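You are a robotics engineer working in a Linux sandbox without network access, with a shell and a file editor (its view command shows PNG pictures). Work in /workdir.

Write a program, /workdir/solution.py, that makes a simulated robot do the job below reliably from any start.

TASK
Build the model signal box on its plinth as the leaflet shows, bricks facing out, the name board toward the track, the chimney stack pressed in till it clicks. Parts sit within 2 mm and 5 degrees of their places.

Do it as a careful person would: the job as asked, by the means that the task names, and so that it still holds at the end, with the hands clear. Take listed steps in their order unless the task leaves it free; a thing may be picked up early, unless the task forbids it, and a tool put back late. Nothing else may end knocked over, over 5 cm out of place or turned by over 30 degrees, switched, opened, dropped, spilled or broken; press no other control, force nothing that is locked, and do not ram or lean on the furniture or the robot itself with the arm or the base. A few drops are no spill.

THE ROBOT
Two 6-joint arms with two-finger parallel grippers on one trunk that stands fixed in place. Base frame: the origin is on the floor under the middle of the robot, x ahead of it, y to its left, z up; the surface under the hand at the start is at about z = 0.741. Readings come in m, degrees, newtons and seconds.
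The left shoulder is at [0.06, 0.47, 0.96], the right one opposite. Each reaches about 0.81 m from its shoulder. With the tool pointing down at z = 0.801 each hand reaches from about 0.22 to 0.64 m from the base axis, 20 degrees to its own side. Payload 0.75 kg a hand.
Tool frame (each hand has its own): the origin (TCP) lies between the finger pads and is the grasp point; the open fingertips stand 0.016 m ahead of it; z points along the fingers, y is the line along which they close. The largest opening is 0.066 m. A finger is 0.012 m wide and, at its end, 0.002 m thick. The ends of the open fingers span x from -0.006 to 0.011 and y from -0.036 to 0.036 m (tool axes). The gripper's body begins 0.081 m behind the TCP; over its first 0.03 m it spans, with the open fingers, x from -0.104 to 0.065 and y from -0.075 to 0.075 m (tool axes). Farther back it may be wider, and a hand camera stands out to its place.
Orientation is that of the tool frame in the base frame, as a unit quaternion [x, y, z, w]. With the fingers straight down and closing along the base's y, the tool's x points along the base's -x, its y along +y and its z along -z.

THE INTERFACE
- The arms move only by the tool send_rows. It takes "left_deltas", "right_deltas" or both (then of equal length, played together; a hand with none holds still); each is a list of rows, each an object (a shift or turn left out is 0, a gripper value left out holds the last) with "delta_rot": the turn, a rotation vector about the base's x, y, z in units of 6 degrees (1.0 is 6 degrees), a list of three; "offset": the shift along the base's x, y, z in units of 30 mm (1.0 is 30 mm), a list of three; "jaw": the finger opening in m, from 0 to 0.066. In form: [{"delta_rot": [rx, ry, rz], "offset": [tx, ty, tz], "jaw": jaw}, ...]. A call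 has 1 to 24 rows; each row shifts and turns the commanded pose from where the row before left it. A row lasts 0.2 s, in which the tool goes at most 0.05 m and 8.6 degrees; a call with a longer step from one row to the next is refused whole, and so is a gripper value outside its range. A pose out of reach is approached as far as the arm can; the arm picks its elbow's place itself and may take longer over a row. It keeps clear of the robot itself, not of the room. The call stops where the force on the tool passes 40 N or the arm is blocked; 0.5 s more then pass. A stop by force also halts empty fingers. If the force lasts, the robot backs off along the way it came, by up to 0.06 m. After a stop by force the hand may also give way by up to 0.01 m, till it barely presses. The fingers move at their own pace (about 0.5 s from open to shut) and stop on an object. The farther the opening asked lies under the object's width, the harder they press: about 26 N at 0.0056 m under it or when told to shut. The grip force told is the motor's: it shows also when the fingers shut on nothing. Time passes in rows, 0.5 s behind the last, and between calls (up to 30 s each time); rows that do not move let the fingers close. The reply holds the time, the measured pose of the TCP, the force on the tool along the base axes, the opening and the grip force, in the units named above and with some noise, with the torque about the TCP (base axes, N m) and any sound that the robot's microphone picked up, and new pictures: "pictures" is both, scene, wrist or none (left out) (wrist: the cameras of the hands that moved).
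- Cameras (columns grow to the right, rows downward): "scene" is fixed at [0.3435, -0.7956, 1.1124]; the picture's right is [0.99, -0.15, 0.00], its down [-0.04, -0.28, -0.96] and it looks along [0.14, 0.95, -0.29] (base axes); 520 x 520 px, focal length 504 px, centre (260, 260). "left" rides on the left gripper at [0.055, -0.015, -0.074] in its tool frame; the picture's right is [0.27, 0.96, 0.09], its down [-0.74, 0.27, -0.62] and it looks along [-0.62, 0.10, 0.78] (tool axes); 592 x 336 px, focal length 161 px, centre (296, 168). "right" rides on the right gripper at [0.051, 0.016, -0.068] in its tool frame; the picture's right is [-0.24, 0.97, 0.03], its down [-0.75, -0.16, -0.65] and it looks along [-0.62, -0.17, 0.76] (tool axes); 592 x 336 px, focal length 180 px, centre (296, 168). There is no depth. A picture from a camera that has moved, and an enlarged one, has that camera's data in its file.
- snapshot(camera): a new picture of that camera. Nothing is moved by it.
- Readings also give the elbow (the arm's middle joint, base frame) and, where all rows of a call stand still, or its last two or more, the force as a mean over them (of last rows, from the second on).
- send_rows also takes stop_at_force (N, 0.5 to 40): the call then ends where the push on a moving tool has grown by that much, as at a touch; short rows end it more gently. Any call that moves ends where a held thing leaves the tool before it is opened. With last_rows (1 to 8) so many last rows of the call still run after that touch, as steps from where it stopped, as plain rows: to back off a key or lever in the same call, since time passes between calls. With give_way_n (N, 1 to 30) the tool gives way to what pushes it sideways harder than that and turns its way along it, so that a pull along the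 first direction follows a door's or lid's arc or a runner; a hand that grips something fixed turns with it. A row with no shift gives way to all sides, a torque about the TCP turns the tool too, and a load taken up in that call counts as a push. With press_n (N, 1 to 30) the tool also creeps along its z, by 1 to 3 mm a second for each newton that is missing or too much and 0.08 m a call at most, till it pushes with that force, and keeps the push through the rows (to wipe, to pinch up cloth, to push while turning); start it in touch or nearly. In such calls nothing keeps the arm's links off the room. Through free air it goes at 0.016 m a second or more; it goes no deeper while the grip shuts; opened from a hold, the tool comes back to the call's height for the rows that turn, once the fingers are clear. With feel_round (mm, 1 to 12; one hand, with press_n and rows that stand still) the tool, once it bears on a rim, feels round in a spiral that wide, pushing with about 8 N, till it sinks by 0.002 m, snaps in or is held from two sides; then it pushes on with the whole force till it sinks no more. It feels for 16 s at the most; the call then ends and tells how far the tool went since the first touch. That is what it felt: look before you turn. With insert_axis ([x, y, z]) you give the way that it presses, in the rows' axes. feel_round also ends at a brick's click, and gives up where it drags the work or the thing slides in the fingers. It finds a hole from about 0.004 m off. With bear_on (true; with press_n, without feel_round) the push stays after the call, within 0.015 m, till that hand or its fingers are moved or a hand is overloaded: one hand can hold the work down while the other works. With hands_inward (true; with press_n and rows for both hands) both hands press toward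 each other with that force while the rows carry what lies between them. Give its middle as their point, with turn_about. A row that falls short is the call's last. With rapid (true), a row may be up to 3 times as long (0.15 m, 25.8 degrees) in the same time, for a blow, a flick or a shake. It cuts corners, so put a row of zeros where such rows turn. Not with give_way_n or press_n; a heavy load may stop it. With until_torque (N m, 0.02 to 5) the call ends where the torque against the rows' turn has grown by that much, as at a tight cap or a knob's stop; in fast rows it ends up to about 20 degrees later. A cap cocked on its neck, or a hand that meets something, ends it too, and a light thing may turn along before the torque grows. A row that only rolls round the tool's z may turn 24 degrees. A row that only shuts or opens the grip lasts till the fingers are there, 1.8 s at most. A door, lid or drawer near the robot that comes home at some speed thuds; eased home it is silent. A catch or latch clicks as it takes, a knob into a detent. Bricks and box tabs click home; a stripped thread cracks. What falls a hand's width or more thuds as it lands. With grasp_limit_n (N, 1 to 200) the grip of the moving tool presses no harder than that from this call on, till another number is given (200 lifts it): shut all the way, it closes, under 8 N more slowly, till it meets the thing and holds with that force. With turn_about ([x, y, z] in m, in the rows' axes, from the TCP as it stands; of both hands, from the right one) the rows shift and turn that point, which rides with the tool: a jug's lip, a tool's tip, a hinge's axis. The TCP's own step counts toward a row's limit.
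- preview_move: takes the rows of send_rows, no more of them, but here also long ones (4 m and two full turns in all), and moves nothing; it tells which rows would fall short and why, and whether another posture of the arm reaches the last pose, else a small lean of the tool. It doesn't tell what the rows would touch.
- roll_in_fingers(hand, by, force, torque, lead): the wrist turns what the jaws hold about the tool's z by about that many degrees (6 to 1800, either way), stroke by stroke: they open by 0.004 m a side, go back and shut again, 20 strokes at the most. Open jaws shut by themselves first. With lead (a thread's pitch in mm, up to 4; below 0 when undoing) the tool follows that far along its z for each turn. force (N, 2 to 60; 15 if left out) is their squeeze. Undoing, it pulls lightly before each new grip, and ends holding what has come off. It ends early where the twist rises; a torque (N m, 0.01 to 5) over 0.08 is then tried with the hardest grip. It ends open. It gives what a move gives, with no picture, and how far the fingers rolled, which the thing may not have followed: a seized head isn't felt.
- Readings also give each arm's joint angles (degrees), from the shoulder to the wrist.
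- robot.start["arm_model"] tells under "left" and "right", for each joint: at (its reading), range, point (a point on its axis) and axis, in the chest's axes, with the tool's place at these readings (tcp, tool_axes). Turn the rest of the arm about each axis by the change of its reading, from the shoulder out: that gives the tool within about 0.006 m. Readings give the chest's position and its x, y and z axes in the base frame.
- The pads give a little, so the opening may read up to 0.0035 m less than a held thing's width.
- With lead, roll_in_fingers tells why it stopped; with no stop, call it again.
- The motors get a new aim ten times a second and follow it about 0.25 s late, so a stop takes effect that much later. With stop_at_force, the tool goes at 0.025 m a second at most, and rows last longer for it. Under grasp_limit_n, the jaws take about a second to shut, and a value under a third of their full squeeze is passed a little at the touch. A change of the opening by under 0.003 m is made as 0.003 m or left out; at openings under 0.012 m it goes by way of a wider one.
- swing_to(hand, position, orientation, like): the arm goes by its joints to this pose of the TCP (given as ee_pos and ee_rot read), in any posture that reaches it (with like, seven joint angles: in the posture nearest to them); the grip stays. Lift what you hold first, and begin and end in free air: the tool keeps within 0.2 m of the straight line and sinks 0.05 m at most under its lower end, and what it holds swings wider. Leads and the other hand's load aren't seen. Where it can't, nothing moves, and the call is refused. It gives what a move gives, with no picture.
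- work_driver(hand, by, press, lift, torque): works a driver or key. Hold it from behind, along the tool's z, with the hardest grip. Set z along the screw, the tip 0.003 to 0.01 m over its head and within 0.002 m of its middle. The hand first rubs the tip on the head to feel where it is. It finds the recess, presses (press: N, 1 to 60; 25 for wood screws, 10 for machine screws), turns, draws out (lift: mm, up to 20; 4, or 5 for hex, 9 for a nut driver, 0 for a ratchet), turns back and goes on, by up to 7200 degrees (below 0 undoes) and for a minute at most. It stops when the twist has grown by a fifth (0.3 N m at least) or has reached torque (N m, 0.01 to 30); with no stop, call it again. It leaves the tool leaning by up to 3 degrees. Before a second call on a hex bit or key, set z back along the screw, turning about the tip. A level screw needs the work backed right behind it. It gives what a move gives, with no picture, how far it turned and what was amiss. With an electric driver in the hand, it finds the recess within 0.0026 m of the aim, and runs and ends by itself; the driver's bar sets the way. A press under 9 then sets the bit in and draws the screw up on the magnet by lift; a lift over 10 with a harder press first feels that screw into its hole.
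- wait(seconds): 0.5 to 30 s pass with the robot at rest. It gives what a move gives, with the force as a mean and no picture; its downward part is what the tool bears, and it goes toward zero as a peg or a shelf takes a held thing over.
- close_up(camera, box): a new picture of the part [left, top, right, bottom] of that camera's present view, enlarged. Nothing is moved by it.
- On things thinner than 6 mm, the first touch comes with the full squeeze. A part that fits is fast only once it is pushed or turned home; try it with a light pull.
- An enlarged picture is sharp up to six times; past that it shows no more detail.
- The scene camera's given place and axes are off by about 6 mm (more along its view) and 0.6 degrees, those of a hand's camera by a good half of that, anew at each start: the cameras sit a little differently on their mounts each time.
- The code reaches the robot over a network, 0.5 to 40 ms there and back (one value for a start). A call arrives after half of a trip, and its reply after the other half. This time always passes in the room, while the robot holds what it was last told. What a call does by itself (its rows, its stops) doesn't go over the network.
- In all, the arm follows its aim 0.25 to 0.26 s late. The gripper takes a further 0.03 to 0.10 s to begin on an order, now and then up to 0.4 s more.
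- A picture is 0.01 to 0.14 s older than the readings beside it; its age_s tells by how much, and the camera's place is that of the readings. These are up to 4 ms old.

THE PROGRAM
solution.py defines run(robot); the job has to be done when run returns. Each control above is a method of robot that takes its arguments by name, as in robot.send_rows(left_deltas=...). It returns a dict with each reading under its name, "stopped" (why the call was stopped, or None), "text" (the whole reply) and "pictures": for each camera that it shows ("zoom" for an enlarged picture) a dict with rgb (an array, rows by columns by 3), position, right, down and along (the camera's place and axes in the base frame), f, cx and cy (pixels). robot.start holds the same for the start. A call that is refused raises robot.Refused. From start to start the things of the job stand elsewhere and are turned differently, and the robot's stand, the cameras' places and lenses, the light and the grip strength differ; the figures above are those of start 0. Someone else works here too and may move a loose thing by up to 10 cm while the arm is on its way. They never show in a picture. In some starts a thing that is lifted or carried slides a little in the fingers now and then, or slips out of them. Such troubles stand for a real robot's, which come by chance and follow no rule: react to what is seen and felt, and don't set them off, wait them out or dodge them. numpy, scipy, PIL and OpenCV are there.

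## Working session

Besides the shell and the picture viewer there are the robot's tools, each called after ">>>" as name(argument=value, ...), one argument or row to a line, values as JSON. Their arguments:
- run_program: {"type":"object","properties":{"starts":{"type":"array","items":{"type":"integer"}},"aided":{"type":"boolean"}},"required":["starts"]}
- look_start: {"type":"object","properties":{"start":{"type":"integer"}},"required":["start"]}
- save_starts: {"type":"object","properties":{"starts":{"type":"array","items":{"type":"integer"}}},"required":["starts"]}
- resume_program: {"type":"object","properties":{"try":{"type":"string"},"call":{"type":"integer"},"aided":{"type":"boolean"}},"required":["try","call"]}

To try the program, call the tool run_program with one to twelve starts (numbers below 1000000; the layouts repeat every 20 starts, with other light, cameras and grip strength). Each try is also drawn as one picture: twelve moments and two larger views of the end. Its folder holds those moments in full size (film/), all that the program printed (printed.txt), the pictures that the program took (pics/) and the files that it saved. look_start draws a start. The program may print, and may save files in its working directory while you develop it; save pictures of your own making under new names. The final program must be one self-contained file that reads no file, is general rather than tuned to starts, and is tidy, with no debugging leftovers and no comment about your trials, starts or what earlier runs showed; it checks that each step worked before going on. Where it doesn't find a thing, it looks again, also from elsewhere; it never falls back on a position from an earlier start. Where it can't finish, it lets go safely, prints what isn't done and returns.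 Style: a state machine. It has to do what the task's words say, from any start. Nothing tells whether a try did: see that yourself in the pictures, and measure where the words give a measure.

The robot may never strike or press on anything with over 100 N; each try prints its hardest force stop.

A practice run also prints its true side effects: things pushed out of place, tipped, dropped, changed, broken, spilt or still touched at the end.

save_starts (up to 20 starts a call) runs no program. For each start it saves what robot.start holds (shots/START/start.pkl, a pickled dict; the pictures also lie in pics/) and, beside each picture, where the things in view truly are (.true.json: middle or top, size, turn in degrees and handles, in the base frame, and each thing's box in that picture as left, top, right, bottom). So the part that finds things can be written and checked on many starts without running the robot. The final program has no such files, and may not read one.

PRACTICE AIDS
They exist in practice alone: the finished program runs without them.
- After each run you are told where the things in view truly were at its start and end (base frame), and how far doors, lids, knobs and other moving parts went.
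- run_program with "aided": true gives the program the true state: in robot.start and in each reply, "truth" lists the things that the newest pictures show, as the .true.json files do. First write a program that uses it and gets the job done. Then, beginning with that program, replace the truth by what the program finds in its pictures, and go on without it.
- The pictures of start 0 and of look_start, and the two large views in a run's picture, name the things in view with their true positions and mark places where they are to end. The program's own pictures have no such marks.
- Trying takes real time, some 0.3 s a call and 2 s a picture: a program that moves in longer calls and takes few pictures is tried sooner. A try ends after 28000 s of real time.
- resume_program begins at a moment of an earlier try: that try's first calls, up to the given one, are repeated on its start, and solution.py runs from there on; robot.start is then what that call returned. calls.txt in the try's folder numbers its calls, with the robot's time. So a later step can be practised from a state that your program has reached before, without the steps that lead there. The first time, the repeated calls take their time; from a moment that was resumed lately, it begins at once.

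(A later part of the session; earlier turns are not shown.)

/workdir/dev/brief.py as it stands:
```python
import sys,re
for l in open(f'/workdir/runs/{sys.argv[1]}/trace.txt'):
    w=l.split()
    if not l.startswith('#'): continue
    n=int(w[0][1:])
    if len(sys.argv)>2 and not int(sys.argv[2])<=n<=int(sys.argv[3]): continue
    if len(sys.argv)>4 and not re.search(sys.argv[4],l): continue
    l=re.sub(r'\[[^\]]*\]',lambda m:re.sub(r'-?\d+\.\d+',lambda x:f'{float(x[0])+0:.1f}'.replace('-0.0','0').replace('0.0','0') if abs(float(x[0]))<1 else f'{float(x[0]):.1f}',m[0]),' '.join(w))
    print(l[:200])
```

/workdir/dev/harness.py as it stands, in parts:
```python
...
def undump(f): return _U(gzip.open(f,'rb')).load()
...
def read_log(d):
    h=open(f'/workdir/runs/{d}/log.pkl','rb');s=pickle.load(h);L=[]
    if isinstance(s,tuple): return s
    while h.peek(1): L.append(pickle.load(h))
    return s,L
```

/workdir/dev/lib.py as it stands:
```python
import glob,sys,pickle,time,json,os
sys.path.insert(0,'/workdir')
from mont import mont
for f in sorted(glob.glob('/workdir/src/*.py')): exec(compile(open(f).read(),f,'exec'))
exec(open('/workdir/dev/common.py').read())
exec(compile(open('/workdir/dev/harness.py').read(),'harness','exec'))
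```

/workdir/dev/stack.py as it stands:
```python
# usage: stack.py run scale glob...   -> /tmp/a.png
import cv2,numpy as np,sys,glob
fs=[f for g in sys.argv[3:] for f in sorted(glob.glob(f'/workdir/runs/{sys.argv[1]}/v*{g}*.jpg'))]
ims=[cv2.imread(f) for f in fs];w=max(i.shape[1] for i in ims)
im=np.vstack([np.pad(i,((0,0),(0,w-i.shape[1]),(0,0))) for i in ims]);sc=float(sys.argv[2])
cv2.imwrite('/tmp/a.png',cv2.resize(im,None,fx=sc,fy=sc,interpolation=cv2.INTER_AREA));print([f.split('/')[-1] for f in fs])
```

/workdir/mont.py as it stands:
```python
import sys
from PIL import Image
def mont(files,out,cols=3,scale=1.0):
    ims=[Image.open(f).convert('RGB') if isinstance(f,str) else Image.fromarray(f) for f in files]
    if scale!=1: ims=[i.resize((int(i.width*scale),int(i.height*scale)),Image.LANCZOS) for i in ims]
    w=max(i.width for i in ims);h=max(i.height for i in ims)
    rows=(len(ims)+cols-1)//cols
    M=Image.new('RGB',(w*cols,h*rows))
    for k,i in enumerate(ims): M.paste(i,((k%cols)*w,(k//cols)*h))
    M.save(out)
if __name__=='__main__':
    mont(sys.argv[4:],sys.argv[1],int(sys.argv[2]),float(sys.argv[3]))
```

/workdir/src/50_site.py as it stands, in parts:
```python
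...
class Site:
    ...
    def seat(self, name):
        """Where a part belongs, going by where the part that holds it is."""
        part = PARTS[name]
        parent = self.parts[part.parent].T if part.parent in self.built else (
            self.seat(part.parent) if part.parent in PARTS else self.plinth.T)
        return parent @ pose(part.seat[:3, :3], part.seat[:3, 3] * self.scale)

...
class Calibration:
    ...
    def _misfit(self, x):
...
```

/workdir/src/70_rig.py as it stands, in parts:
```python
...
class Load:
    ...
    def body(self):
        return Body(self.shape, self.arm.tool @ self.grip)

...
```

View /tmp/a.png

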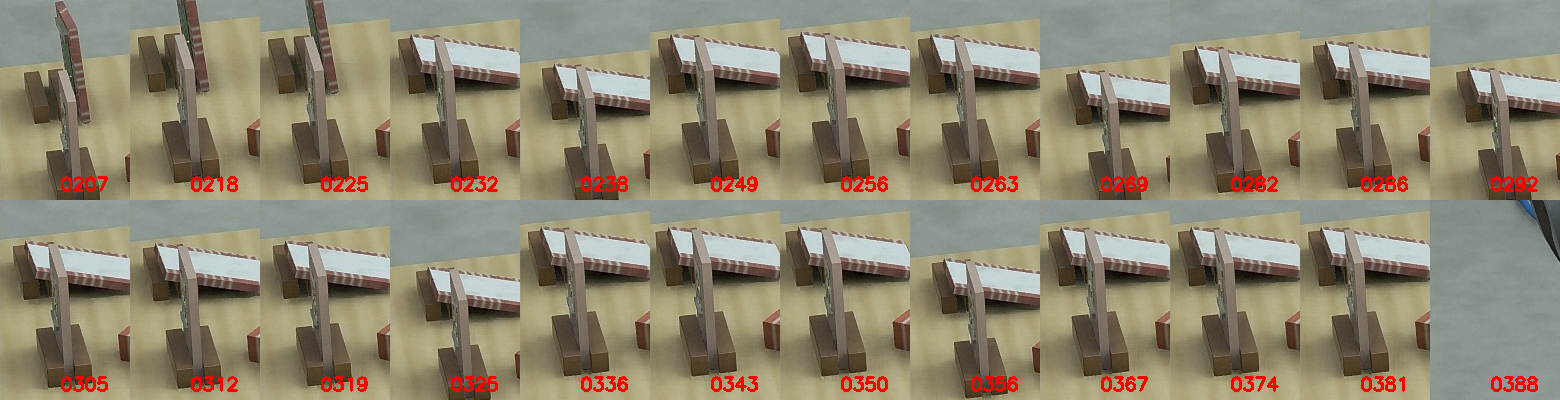

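```bash
cd /workdir && python dev/brief.py 023_start24 90 700 "seek|inspect|=====|TROUBLE|refine door|stock door|carry|askew|SEATED" | cut -c1-130; echo; python dev/brief.py 023_start27 620 1960 "inspect|=====|TROUBLE|carry|askew|SEATED|attempt|closed" | cut -c1-130
```

```text
#162 seek roof roof 2.22 2.22 [278.9 19.9 0]
#162 seek floor floor 1.56 1.56 [-95.2 182.2 0]
#162 seek cabin cabin 1.56 1.56 [166.5 161.7 0.5]
#162 seek stairs stairs 1.65 1.65 [277.6 105.1 0.2]
#162 seek lever frame lever frame 1.67 1.67 [241.3 -108.9 -3.4]
#162 seek stove stove 1.83 1.83 [252.2 145.5 -0.2]
#171 seek two-window wall two-window wall 1.10 1.51 [-230.9 116.0 -0.3]
#171 seek flue wall flue wall 1.36 1.36 [-229.3 48.1 2.1]
#171 seek desk desk 1.55 1.55 [183.3 -122.8 -10.9]
#178 seek door wall door wall 1.18 0.82 [-265.5 -30.9 2.5]
#178 seek door wall one-window wall 1.53 1.53 [-191.2 -32.4 2.3]
#185 seek door wall door wall 1.18 0.76 [-273.1 -31.4 -0.3]
#185 seek door wall door wall 0.31 0.31 [429.7 161.3 -8.0]
#185 seek door wall door wall 0.23 0.23 [438.1 127.4 -13.5]
#191 seek chimney chimney 0.77 0.46 [-430.8 188.9 -3.8]
#200 seek chimney chimney 0.57 0.43 [265.6 104.2 11.5]
#208 seek chimney chimney 0.53 0.76 [-226.2 -120.3 -7.4]
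#300 seek door wall door wall 1.27 0.99 [-272.6 -31.0 -2.6]
#308 seek chimney chimney 1.18 0.70 [229.9 17.9 5.2]
#315 seek chimney chimney 0.95 0.67 [-222.8 -119.4 -8.9]
#323 seek chimney chimney 0.72 0.96 [197.2 143.4 2.8]
#338 stock door wall 0.33 -1
#346 inspect flue wall flue wall 1.32 [-0.6 0.7 -2.0 0.3 0.4 0.2]
#346 ===== flue wall left 1.60 lean 15.21 cant 3.22 [-1.6 0 30.7]
#361 grip vs plan [-3.4 0 -0.5 0.2 -0.5 -0.4] askew 0.47
#361 carry Way 0.98
#401 SEATED flue wall 0.87 0.46 [-0.2 0.1 0 0.1 0 0.1]
#417 stock door wall 0.34 0.33
#425 inspect two-window wall two-window wall 1.52 [0.4 0.3 -0.3 0.3 0 0]
#425 ===== two-window wall left 1.42 lean 14.94 cant 1.29 [1.6 0 30.7]
#441 grip vs plan [0.1 -0.4 0.3 0.2 -0.8 0.1] askew 0.22
#441 carry Way 0.54
#482 SEATED two-window wall 0.79 0.65 [-0.4 0 0.1 0.3 0.1 0.1]
#497 stock door wall 0.34 0.34
#507 inspect one-window wall one-window wall 1.57 [-0.9 0.9 -3.0 0.8 -0.9 -0.5]
#507 ===== one-window wall left 2.66 lean 22.72 cant 0.28 [2.3 0 35.9]
#525 grip vs plan [0.8 0.1 -0.5 0.5 0.3 -1.3] askew 1.35
#525 carry Way 2.24
#592 SEATED one-window wall 0.73 0.28 [0.1 0.2 -0.1 0 -0.4 0.1]
#605 stock door wall 0.32 0.34
#613 inspect door wall door wall 1.01 [0.2 0.1 -0.1 0.1 -0.1 0]
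#613 ===== door wall left 1.54 lean 7.88 cant 0.31 [-0.8 0 35.5]
#617 refine door wall 0.62 0.30 [1.2 -1.7 0.1 -0.3 -0.5 -1.7]
#620 refine door wall 0.50 0.16 [0.2 -1.1 0.9 -1.0 0.6 -0.4]
#620 TROUBLE the door wall is no longer where it was
#634 stock door wall 0.35 -1
#642 inspect door wall door wall 0.60 [8.7 -1.9 2.5 -3.7 -0.8 3.0]
#642 TROUBLE the door wall is not where it was
#669 seek door wall door wall 1.26 1.05 [-273.1 -30.9 -3.6]
#676 inspect door wall door wall 1.01 [0 0.1 -0.1 0 0.1 0]
#676 ===== door wall left 1.53 lean 7.83 cant 0.19 [-0.8 0 35.5]
#680 refine door wall 0.55 0.21 [1.0 -1.1 0.2 -0.1 -0.7 -2.2]
#683 refine door wall 0.50 0.19 [-0.3 -1.2 1.1 0.8 2.0 0]
#692 grip vs plan [-3.7 -1.9 1.4 0.9 -4.4 0.2] askew 0.95
#692 carry Way 1.12

#632 SEATED door wall 0.63 0.37 [-1.2 -0.7 0.7 -0.6 0 0.5]
#655 inspect floor floor 1.75 [0.3 1.0 -0.5 0.3 -0.3 0.1]
#655 ===== floor right 10.01 lean 10.01 cant -5.74 [-15.0 0 5.9]
#669 closed 46.30 47.16
#673 grip vs plan [-7.5 0.4 -2.1 1.9 -2.6 -25.6] askew 7.64
#673 carry Stopover 4.91
#691 inspect floor floor 2.03 [1.2 1.0 -1.1 0.3 1.0 0.2]
#691 ===== floor right 1.45 lean 8.47 cant 0.32 [-0.8 0 2.7]
#702 closed 46.30 47.16
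#706 grip vs plan [0.7 0.1 -0.1 -0.2 1.3 0] askew 0.19
#706 carry Way 1.09
#710 -- attempt 0 (1, -1) 0.00 4
#736 SEATED floor 0.68 0.62 [-0.3 -0.4 -0.5 -0.2 0.2 0.1]
#755 inspect stairs stairs 1.32 [0.6 0.7 -2.4 0.2 -0.5 0.2]
#755 ===== stairs right 0.68 lean 0.87 cant -0.44 [-2.0 0 15.6]
#767 closed 14.80 15.72
#771 grip vs plan [0.7 0.2 -1.1 0.3 0 -0.1] askew 0.27
#771 carry Way 0.31
#776 -- attempt 0 (1, -1) 0.00 2
#781 TROUBLE it is not clear how the stairs lies in the fingers
#787 carry Stopover 5.45
#808 inspect stairs stairs 1.55 [-0.2 -0.3 -1.1 -0.2 -0.8 0.5]
#808 ===== stairs right 0.61 lean 6.70 cant -0.24 [-2.8 0 15.7]
#820 closed 14.80 15.72
#824 grip vs plan [-0.3 0 -1.2 0 -0.3 0.7] askew 0.66
#824 carry Way 0.30
#828 -- attempt 0 (1, -1) 0.00 2
#833 TROUBLE it is not clear how the stairs lies in the fingers
#839 carry Stopover 4.62
#859 inspect stairs stairs 1.55 [0.8 -1.7 -1.1 -0.5 -0.9 0.5]
#859 ===== stairs right 0.64 lean 6.63 cant -0.45 [-2.8 0 15.7]
#871 closed 14.80 15.72
#875 grip vs plan [-0.7 -0.1 -1.5 0.1 -0.5 0.8] askew 0.78
#875 carry Way 0.31
#879 -- attempt 0 (1, -1) 0.00 2
#889 -- attempt 1 (1, -1) 0.00 2
#905 -- attempt 2 (1, 1) 0.00 2
#917 -- attempt 3 (1, 1) 0.00 2
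#928 -- attempt 4 (1, -1) 0.00 2
#938 -- attempt 5 (1, -1) 0.00 2
#948 TROUBLE the stairs does not go in
#954 carry Stopover 4.96
#974 inspect stairs stairs 1.43 [0.2 -2.0 -1.2 -0.3 -0.5 1.1]
#974 ===== stairs right 0.68 lean 7.02 cant -0.30 [-2.8 0 15.7]
#986 closed 14.80 15.72
#990 grip vs plan [0 0.1 -0.2 -0.1 -0.3 0.1] askew 0.15
#990 carry Way 0.33
#994 -- attempt 0 (1, -1) 0.00 2
#1036 SEATED stairs 0.70 0.46 [0.1 1.4 0.7 1.2 -1.0 -1.8]
#1054 inspect desk desk 2.01 [0.5 -0.2 -0.4 -1.4 -0.8 -179.2]
#1054 ===== desk right 0.72 lean 7.74 cant 0.08 [0.8 0 10.8]
#1066 closed 10.90 11.79
#1070 grip vs plan [-0.5 0.1 -0.1 0.3 -1.5 0.2] askew 0.34
#1070 carry Way 0.56
#1074 -- attempt 0 (1, -1) 0.00 3
#1097 -- attempt 1 (1, -1) 0.00 3
#1129 -- attempt 2 (-1, -1) 0.00 3
#1160 -- attempt 3 (-1, -1) 0.00 3
#1196 SEATED desk 0.76 0.67 [-0.2 0.2 -0.1 0 0.1 -1.8]
#1214 inspect stove stove 2.01 [0.2 -0.7 -0.2 -0.5 -0.6 1.2]
#1214 ===== stove right 1.34 lean 22.68 cant 0.47 [2.3 0 12.1]
#1226 closed 11.20 12.28
#1230 grip vs plan [0.8 0.4 -0.7 0.1 -0.7 0.3] askew 0.32
#1230 carry Way 0.89
#1234 -- attempt 0 (-1, -1) 0.00 3
#1266 -- attempt 1 (-1, -1) 0.00 3
#1299 SEATED stove 0.67 0.55 [0.3 -0.9 -0.7 0.3 -0.8 0]
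#1315 inspect lever frame lever frame 1.21 [1.7 -1.3 -0.2 -0.9 -0.9 0.8]
#1315 ===== lever frame right 2.67 lean 6.86 cant -0.81 [-6.4 0 8.8]
#1326 closed 10.90 11.79
#1330 grip vs plan [-0.2 0 0.1 0.1 -0.5 0.1] askew 0.11
#1330 carry Way 1.42
#1336 -- attempt 0 (1, -1) 0.00 2
#1361 SEATED lever frame 0.79 0.50 [-0.2 0.2 -0.2 0 -0.1 -0.2]
#1377 inspect cabin cabin 1.44 [0 0.1 -1.2 0.1 0.2 -0.2]
#1377 ===== cabin right 1.90 lean 15.53 cant -0.03 [-1.6 0 36.5]
#1388 closed 44.50 45.19
#1392 grip vs plan [0.2 0.1 0 -0.5 -0.3 0.2] askew 0.57
#1392 carry Way 0.62
#1396 -- attempt 0 (1, 1) 0.00 2
#1427 SEATED cabin 0.64 0.50 [0.6 -0.8 -0.7 -0.8 -0.3 -0.5]
#1441 inspect roof roof 2.23 [0.4 -0.5 0 -0.2 0.2 -0.3]
#1441 ===== roof right 1.74 lean 15.45 cant -0.08 [-1.6 0 3.0]
#1453 closed 54.30 55.02
#1457 grip vs plan [0.6 0.1 -0.7 0.5 -0.6 0.1] askew 0.51
#1457 carry Way 1.26
#1461 -- attempt 0 (1, -1) 0.00 3
#1486 SEATED roof 0.70 0.82 [0 -0.5 0.7 0.1 0.7 0.1]
#1499 inspect chimney chimney 0.94 [0.6 -3.8 0.8 -7.9 -1.5 0.2]
#1499 TROUBLE neither hand can take the chimney
#1512 inspect chimney chimney 1.01 [-0.8 3.8 -0.3 7.8 2.1 -0.1]
#1512 ===== chimney left 21.33 lean 33.30 cant -11.50 [0.2 6.8 16.5]
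#1524 closed 0.00 11.79
#1527 TROUBLE the fingers did not close on the chimney
#1540 inspect chimney chimney 0.95 [17.3 0.7 -9.3 1.0 -2.5 -0.1]
#1540 ===== chimney left 11.75 lean 42.35 cant -0.57 [0 -2.8 13.9]
#1552 closed 13.00 11.79
#1556 grip vs plan [-2.1 2.7 2.7 13.1 10.3 11.4] askew 17.66
#1556 carry Way 0.86
#1561 -- attempt 0 (1, 1) 0.00 4
#1594 -- attempt 1 (1, 1) 0.00 4
#1610 -- attempt 2 (1, -1) 0.00 4
#1644 -- attempt 3 (1, -1) 0.00 4
#1677 -- attempt 4 (-1, 1) 0.00 4
#1710 -- attempt 5 (-1, 1) 0.00 4
#1742 TROUBLE the chimney does not go in
#1748 carry Stopover 5.36
#1775 inspect chimney chimney 1.34 [-1.0 0.3 -0.9 -0.3 -0.1 -92.0]
#1775 ===== chimney left 1.06 lean 22.79 cant 0.14 [2.3 0 11.2]
#1787 closed 12.70 11.79
#1791 grip vs plan [-1.5 0 -0.2 -0.4 -2.5 0] askew 0.43
#1791 carry Way 0.55
#1795 -- attempt 0 (-1, 1) 0.00 3
#1813 -- attempt 1 (-1, 1) 0.00 3
#1835 -- attempt 2 (-1, -1) 0.00 3
#1854 -- attempt 3 (-1, -1) 0.00 3
#1870 -- attempt 4 (1, -1) 0.00 3
#1903 -- attempt 5 (1, -1) 0.00 3
#1939 SEATED chimney 0.63 0.34 [1.3 0.7 -0.5 1.8 -0.1 -1.3]
#1952 SEATED chimney 0.61 0.38 [1.2 1.1 -1.5 2.0 -1.0 -0.4]
```

```bash
cd /workdir && python dev/brief.py 023_start24 0 95 | cut -c1-100; python dev/brief.py 023_start24 0 1500 "watcher|seek chim|inspect chim" | cut -c1-110; cd dev; python - <<'EOF'
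from lib import *
for d in (22,24,25,27,37):
    job=undump(sorted(glob.glob(f'/workdir/runs/023_start{d}/k*.pkl'))[0])[0];c=job.rig.calibration
    for a in job.rig.arms.values(): print(d,a.name,np.degrees(a.errors[0]),np.degrees(a.errors[1]),a.errors[4]*[1,1,1,57,57,57])
    if d==24:
        print(np.degrees([s[0] for s in c.sightings[job.rig.arms['left']]]).round());print(np.sqrt((c._misfit(c.x).reshape(-1,6)**2).mean(1)))
EOF
```

```text
#0 STATE CALIBRATE flue wall t 2 cpu 1 MB 98
#6 fingers 0.89 [1.8 0.2 -1.6 -0.1 0.1 -0.3]
#11 sight 0.93 [-1.9 -7.2 -10.2 3.6 4.1 -3.9]
#14 sight 0.94 [0.9 0.3 -0.9 0.2 -0.1 -0.1]
#17 sight 0.95 [2.3 -0.3 1.7 -0.1 -0.3 -0.1]
#20 sight 0.92 [-2.3 0.8 -0.1 -0.1 -0.1 0.1]
#24 sight 0.63 [1.9 -2.5 -7.6 0.7 -0.2 -1.7]
#27 sight 0.95 [0.1 0.8 0.7 0.3 0.2 -0.1]
#30 sight 0.97 [1.0 -0.6 0.9 0.3 -0.4 -0.3]
#33 sight 0.95 [-1.2 0.6 1.4 0 0.1 0.1]
#36 sight 0.89 [0.6 0.4 0 0 0 0]
#39 sight 0.95 [-0.9 -1.1 -0.6 0.1 0 -0.1]
#42 sight 0.67 [2.2 -0.4 2.1 -0.1 -0.5 -0.2]
#45 sight 0.90 [0.6 0.3 -0.1 0.1 -0.1 0.1]
#50 fingers 0.83 [-1.1 1.1 0.1 0.2 -0.2 0.2]
#55 sight 0.89 [-12.5 -3.3 6.8 3.6 0 0]
#58 sight 0.91 [-0.4 -0.3 0.2 -0.2 0.2 -0.2]
#61 sight 0.90 [-1.0 -2.2 0.6 0.3 -0.1 -0.1]
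#64 sight 0.87 [0.9 -0.1 -0.6 -0.2 -0.2 -0.1]
#67 sight 0.87 [-0.1 -0.3 0.2 0.1 0.1 0.1]
#71 sight 0.91 [-1.0 -1.8 -0.3 -0.5 0.1 -0.1]
#74 sight 0.88 [-0.1 0 -0.1 -0.1 -0.1 0]
#77 sight 0.90 [-0.4 -0.3 -0.2 -0.1 0.2 0.1]
#80 sight 0.91 [-0.1 0 0.2 0 0 0]
#83 sight 0.88 [0.1 0.1 0.4 0.1 -0.1 -0.1]
#86 sight 0.93 [0.3 0 0.3 0 0 0]
#89 sight 0.96 [-0.2 -0.4 -0.3 -0.2 0.1 0]
#93 scene 0.77 [-9.5 -1.4 9.7 -0.6 0.7 0.3]
#191 seek chimney chimney 0.77 0.46 [-430.8 188.9 -3.8]
#200 seek chimney chimney 0.57 0.43 [265.6 104.2 11.5]
#208 seek chimney chimney 0.53 0.76 [-226.2 -120.3 -7.4]
#308 seek chimney chimney 1.18 0.70 [229.9 17.9 5.2]
#315 seek chimney chimney 0.95 0.67 [-222.8 -119.4 -8.9]
#323 seek chimney chimney 0.72 0.96 [197.2 143.4 2.8]
#363 watcher [76.3 22.5 114.8 -88.8 52.6 -116.4] [30.6 -181.1 210.8]
#442 watcher [72.2 7.9 84.8 -23.2 67.2 21.7] [87.5 -226.3 344.7]
#528 watcher [58.1 -14.8 116.8 -15.1 40.1 55.9] [168.3 -208.7 327.8]
#693 watcher [77.3 26.2 113.2 -98.8 53.0 -155.3] [4.4 -210.9 169.4]
#816 watcher [-76.8 10.1 104.7 55.7 55.3 -89.6] [-63.5 -236.0 241.9]
#882 watcher [-72.2 16.4 82.6 29.9 62.2 -63.1] [-18.2 -220.7 295.7]
#956 watcher [-76.1 12.2 99.1 53.8 56.9 -45.8] [-80.2 -218.3 255.3]
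#1032 watcher [-74.2 4.9 109.8 55.6 53.5 -87.7] [-93.4 -227.8 251.5]
#1097 watcher [-68.7 0.4 93.2 27.4 65.5 -56.9] [-98.5 -228.9 352.9]
#1160 watcher [-71.5 15.3 100.5 56.4 50.8 -67.0] [-70.4 -191.5 224.0]
#1218 seek chimney chimney 0.63 0.57 [-431.9 188.3 -4.0]
#1225 seek chimney chimney 0.66 0.48 [-426.9 190.4 -7.2]
#1225 seek chimney chimney 0.31 0.31 [176.9 308.1 -9.2]
#1251 watcher [-77.2 6.9 98.5 50.7 61.4 -101.1] [-46.1 -235.9 299.2]
#1354 seek chimney chimney 0.95 1.23 [-227.3 -120.6 -7.6]
#1362 inspect chimney chimney 1.21 [-0.1 0.1 0 -0.1 -0.1 0]
#1380 watcher [68.9 -4.2 125.0 -79.7 30.2 -65.9] [133.0 -146.8 328.0]
#1441 watcher [53.9 -16.8 112.9 -2.4 32.5 29.4] [167.8 -191.7 368.6]
22 left [-0.42 -0.11  0.22 -1.42 -1.38 -2.32] [ 0.    0.02 -0.09 -0.07  0.15  0.  ] [ 0.01  0.05  0.24  0.01 -0.04 -0.02]
22 right [-0.11 -0.14  0.56 -2.22  2.13 -0.99] [ 0.   -0.   -0.01  0.22  0.23  0.  ] [-0.17  0.14 -0.54 -0.24 -0.14 -0.01]
24 left [ 0.67  0.12 -1.34 -2.3  -2.16 -2.07] [ 0.    0.04  0.31 -0.51  0.49  0.  ] [-0.29 -0.11  0.04  0.14 -0.07 -0.01]
24 right [ 0.87  0.43 -0.53 -3.55 -0.55  1.62] [ 0.    0.02 -0.01  0.14  0.23  0.  ] [-0.21 -0.03  0.42 -0.06 -0.16  0.01]
[[ -33.   24.   94.  -49.   47. -153.]
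 [ -29.   29.   95.  -59.   55. -138.]
 [ -48.   30.   73.   -4.   62. -102.]
 [ -39.   37.   58.  -19.   77.    4.]
 [ -44.   20.   92.  -17.   43.   59.]
 [ -55.   43.   55.    6.   69.   64.]
 [ -53.   22.   75.    4.   64.   90.]
 [ -34.   27.   89.  -44.   51.  113.]
 [ -50.   24.   96.  -14.   30.  131.]
 [ -32.   23.   96.  -50.   49.  148.]]
[0.36 0.45 0.97 1.41 0.72 1.   1.3  0.47 1.46 0.43 0.71 0.67 0.44 0.69 0.26 0.69 0.24 0.55 0.18 0.37 0.35 0.48]
25 left [-1.25  0.12  0.05  1.28 -1.42 -6.13] [ 0.   -0.01 -0.07  0.24  0.15  0.  ] [-0.48  0.18  0.05 -0.22 -0.03 -0.04]
25 right [-0.52 -0.39  0.62  0.36  1.62  0.17] [ 0.    0.03 -0.15  0.   -0.02  0.  ] [-0.11  0.05 -0.46  0.09 -0.18  0.  ]
27 left [-0.04 -0.19  0.01 -0.27  0.53 -4.28] [ 0.   -0.01 -0.03  0.11  0.17  0.  ] [-0.39  0.03 -0.09  0.   -0.18 -0.03]
27 right [-1.16 -0.49  1.15  3.57 -0.53  4.81] [ 0.   -0.01 -0.16 -0.22 -0.18  0.  ] [-0.54  0.23 -0.42  0.18 -0.17  0.03]
37 left [ 0.71  0.08  0.01 -3.11 -0.26 -0.47] [ 0.   -0.01 -0.02 -0.1  -0.01  0.  ] [-0.17  0.1   0.39 -0.03 -0.08 -0.  ]
37 right [ 1.4  -0.14 -0.31 -4.78  0.55 -1.64] [ 0.    0.02  0.11 -0.06  0.21  0.  ] [-0.13  0.11  0.18 -0.17 -0.17 -0.01]
```

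```bash
cd /workdir/dev; python - <<'EOF'
from lib import *
s,L=read_log('023_start37')
for n,k,a,r in L:
    if n in(700,701,704):
        rows=a['left_deltas'];print(n,np.cumsum([np.r_[np.array(x['offset'])*30,np.array(x['delta_rot'])*6] for x in rows],0).round(1)[[-1] if n<704 else slice(None)]);print(r['left_ee_pos'])
job=undump('/workdir/runs/023_start37/k0703_CARRY.pkl')[0];l=job.rig.load
print(inv(job.site.seat('flue wall'))@l.body.T, inv(l.grip))
EOF
cd ..; python dev/stack.py 023_start37 0.8 688 703
```

```text
700 [[ 5.2 -2.3 43.4 -1.1 -1.5 -0.2]]
[0.4385, 0.0412, 0.8089]
701 [[-2.1  0.5 44.9  0.1 -0.1  0.2]]
[0.4401, 0.0397, 0.8568]
704 [[ -0.3   3.6 -18.3   1.8   1.6   0.2]
 [ -0.3   3.6 -18.3   1.8   1.6   0.2]
 [ -0.3   3.6 -18.3   1.8   1.6   0.2]
 [ -0.3   3.6 -18.3   1.8   1.6   0.2]
 [ -0.6   2.8 -11.5   1.5   1.    0.2]
 [ -1.6   0.5  -7.1   2.7  -4.9   0.8]
 [ -3.6  -1.9  -0.5   3.3 -10.9   0.7]
 [ -6.8  -4.8   7.9   3.3 -16.8  -0.1]
 [ -6.2  -4.1   0.9   3.8 -16.3  -0.1]
 [ -6.2  -4.1   0.9   3.8 -16.3  -0.1]
 [ -6.2  -4.1   0.9   3.8 -16.3  -0.1]
 [ -6.2  -4.1   0.9   3.8 -16.3  -0.1]
 [ -6.2  -4.1   0.9   3.8 -16.3  -0.1]]
[0.4325, 0.0406, 0.8369]
[[ 1.    0.02  0.01  6.1 ]
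 [-0.01  0.99 -0.15  4.8 ]
 [-0.01  0.15  0.99 63.02]
 [ 0.    0.    0.    1.  ]] [[-0.97 -0.01 -0.23 -0.16]
 [-0.01  1.    0.01  0.9 ]
 [ 0.23  0.01 -0.97 25.56]
 [ 0.    0.    0.    1.  ]]
['v0688_examine.jpg', 'v0703_held.jpg']
```

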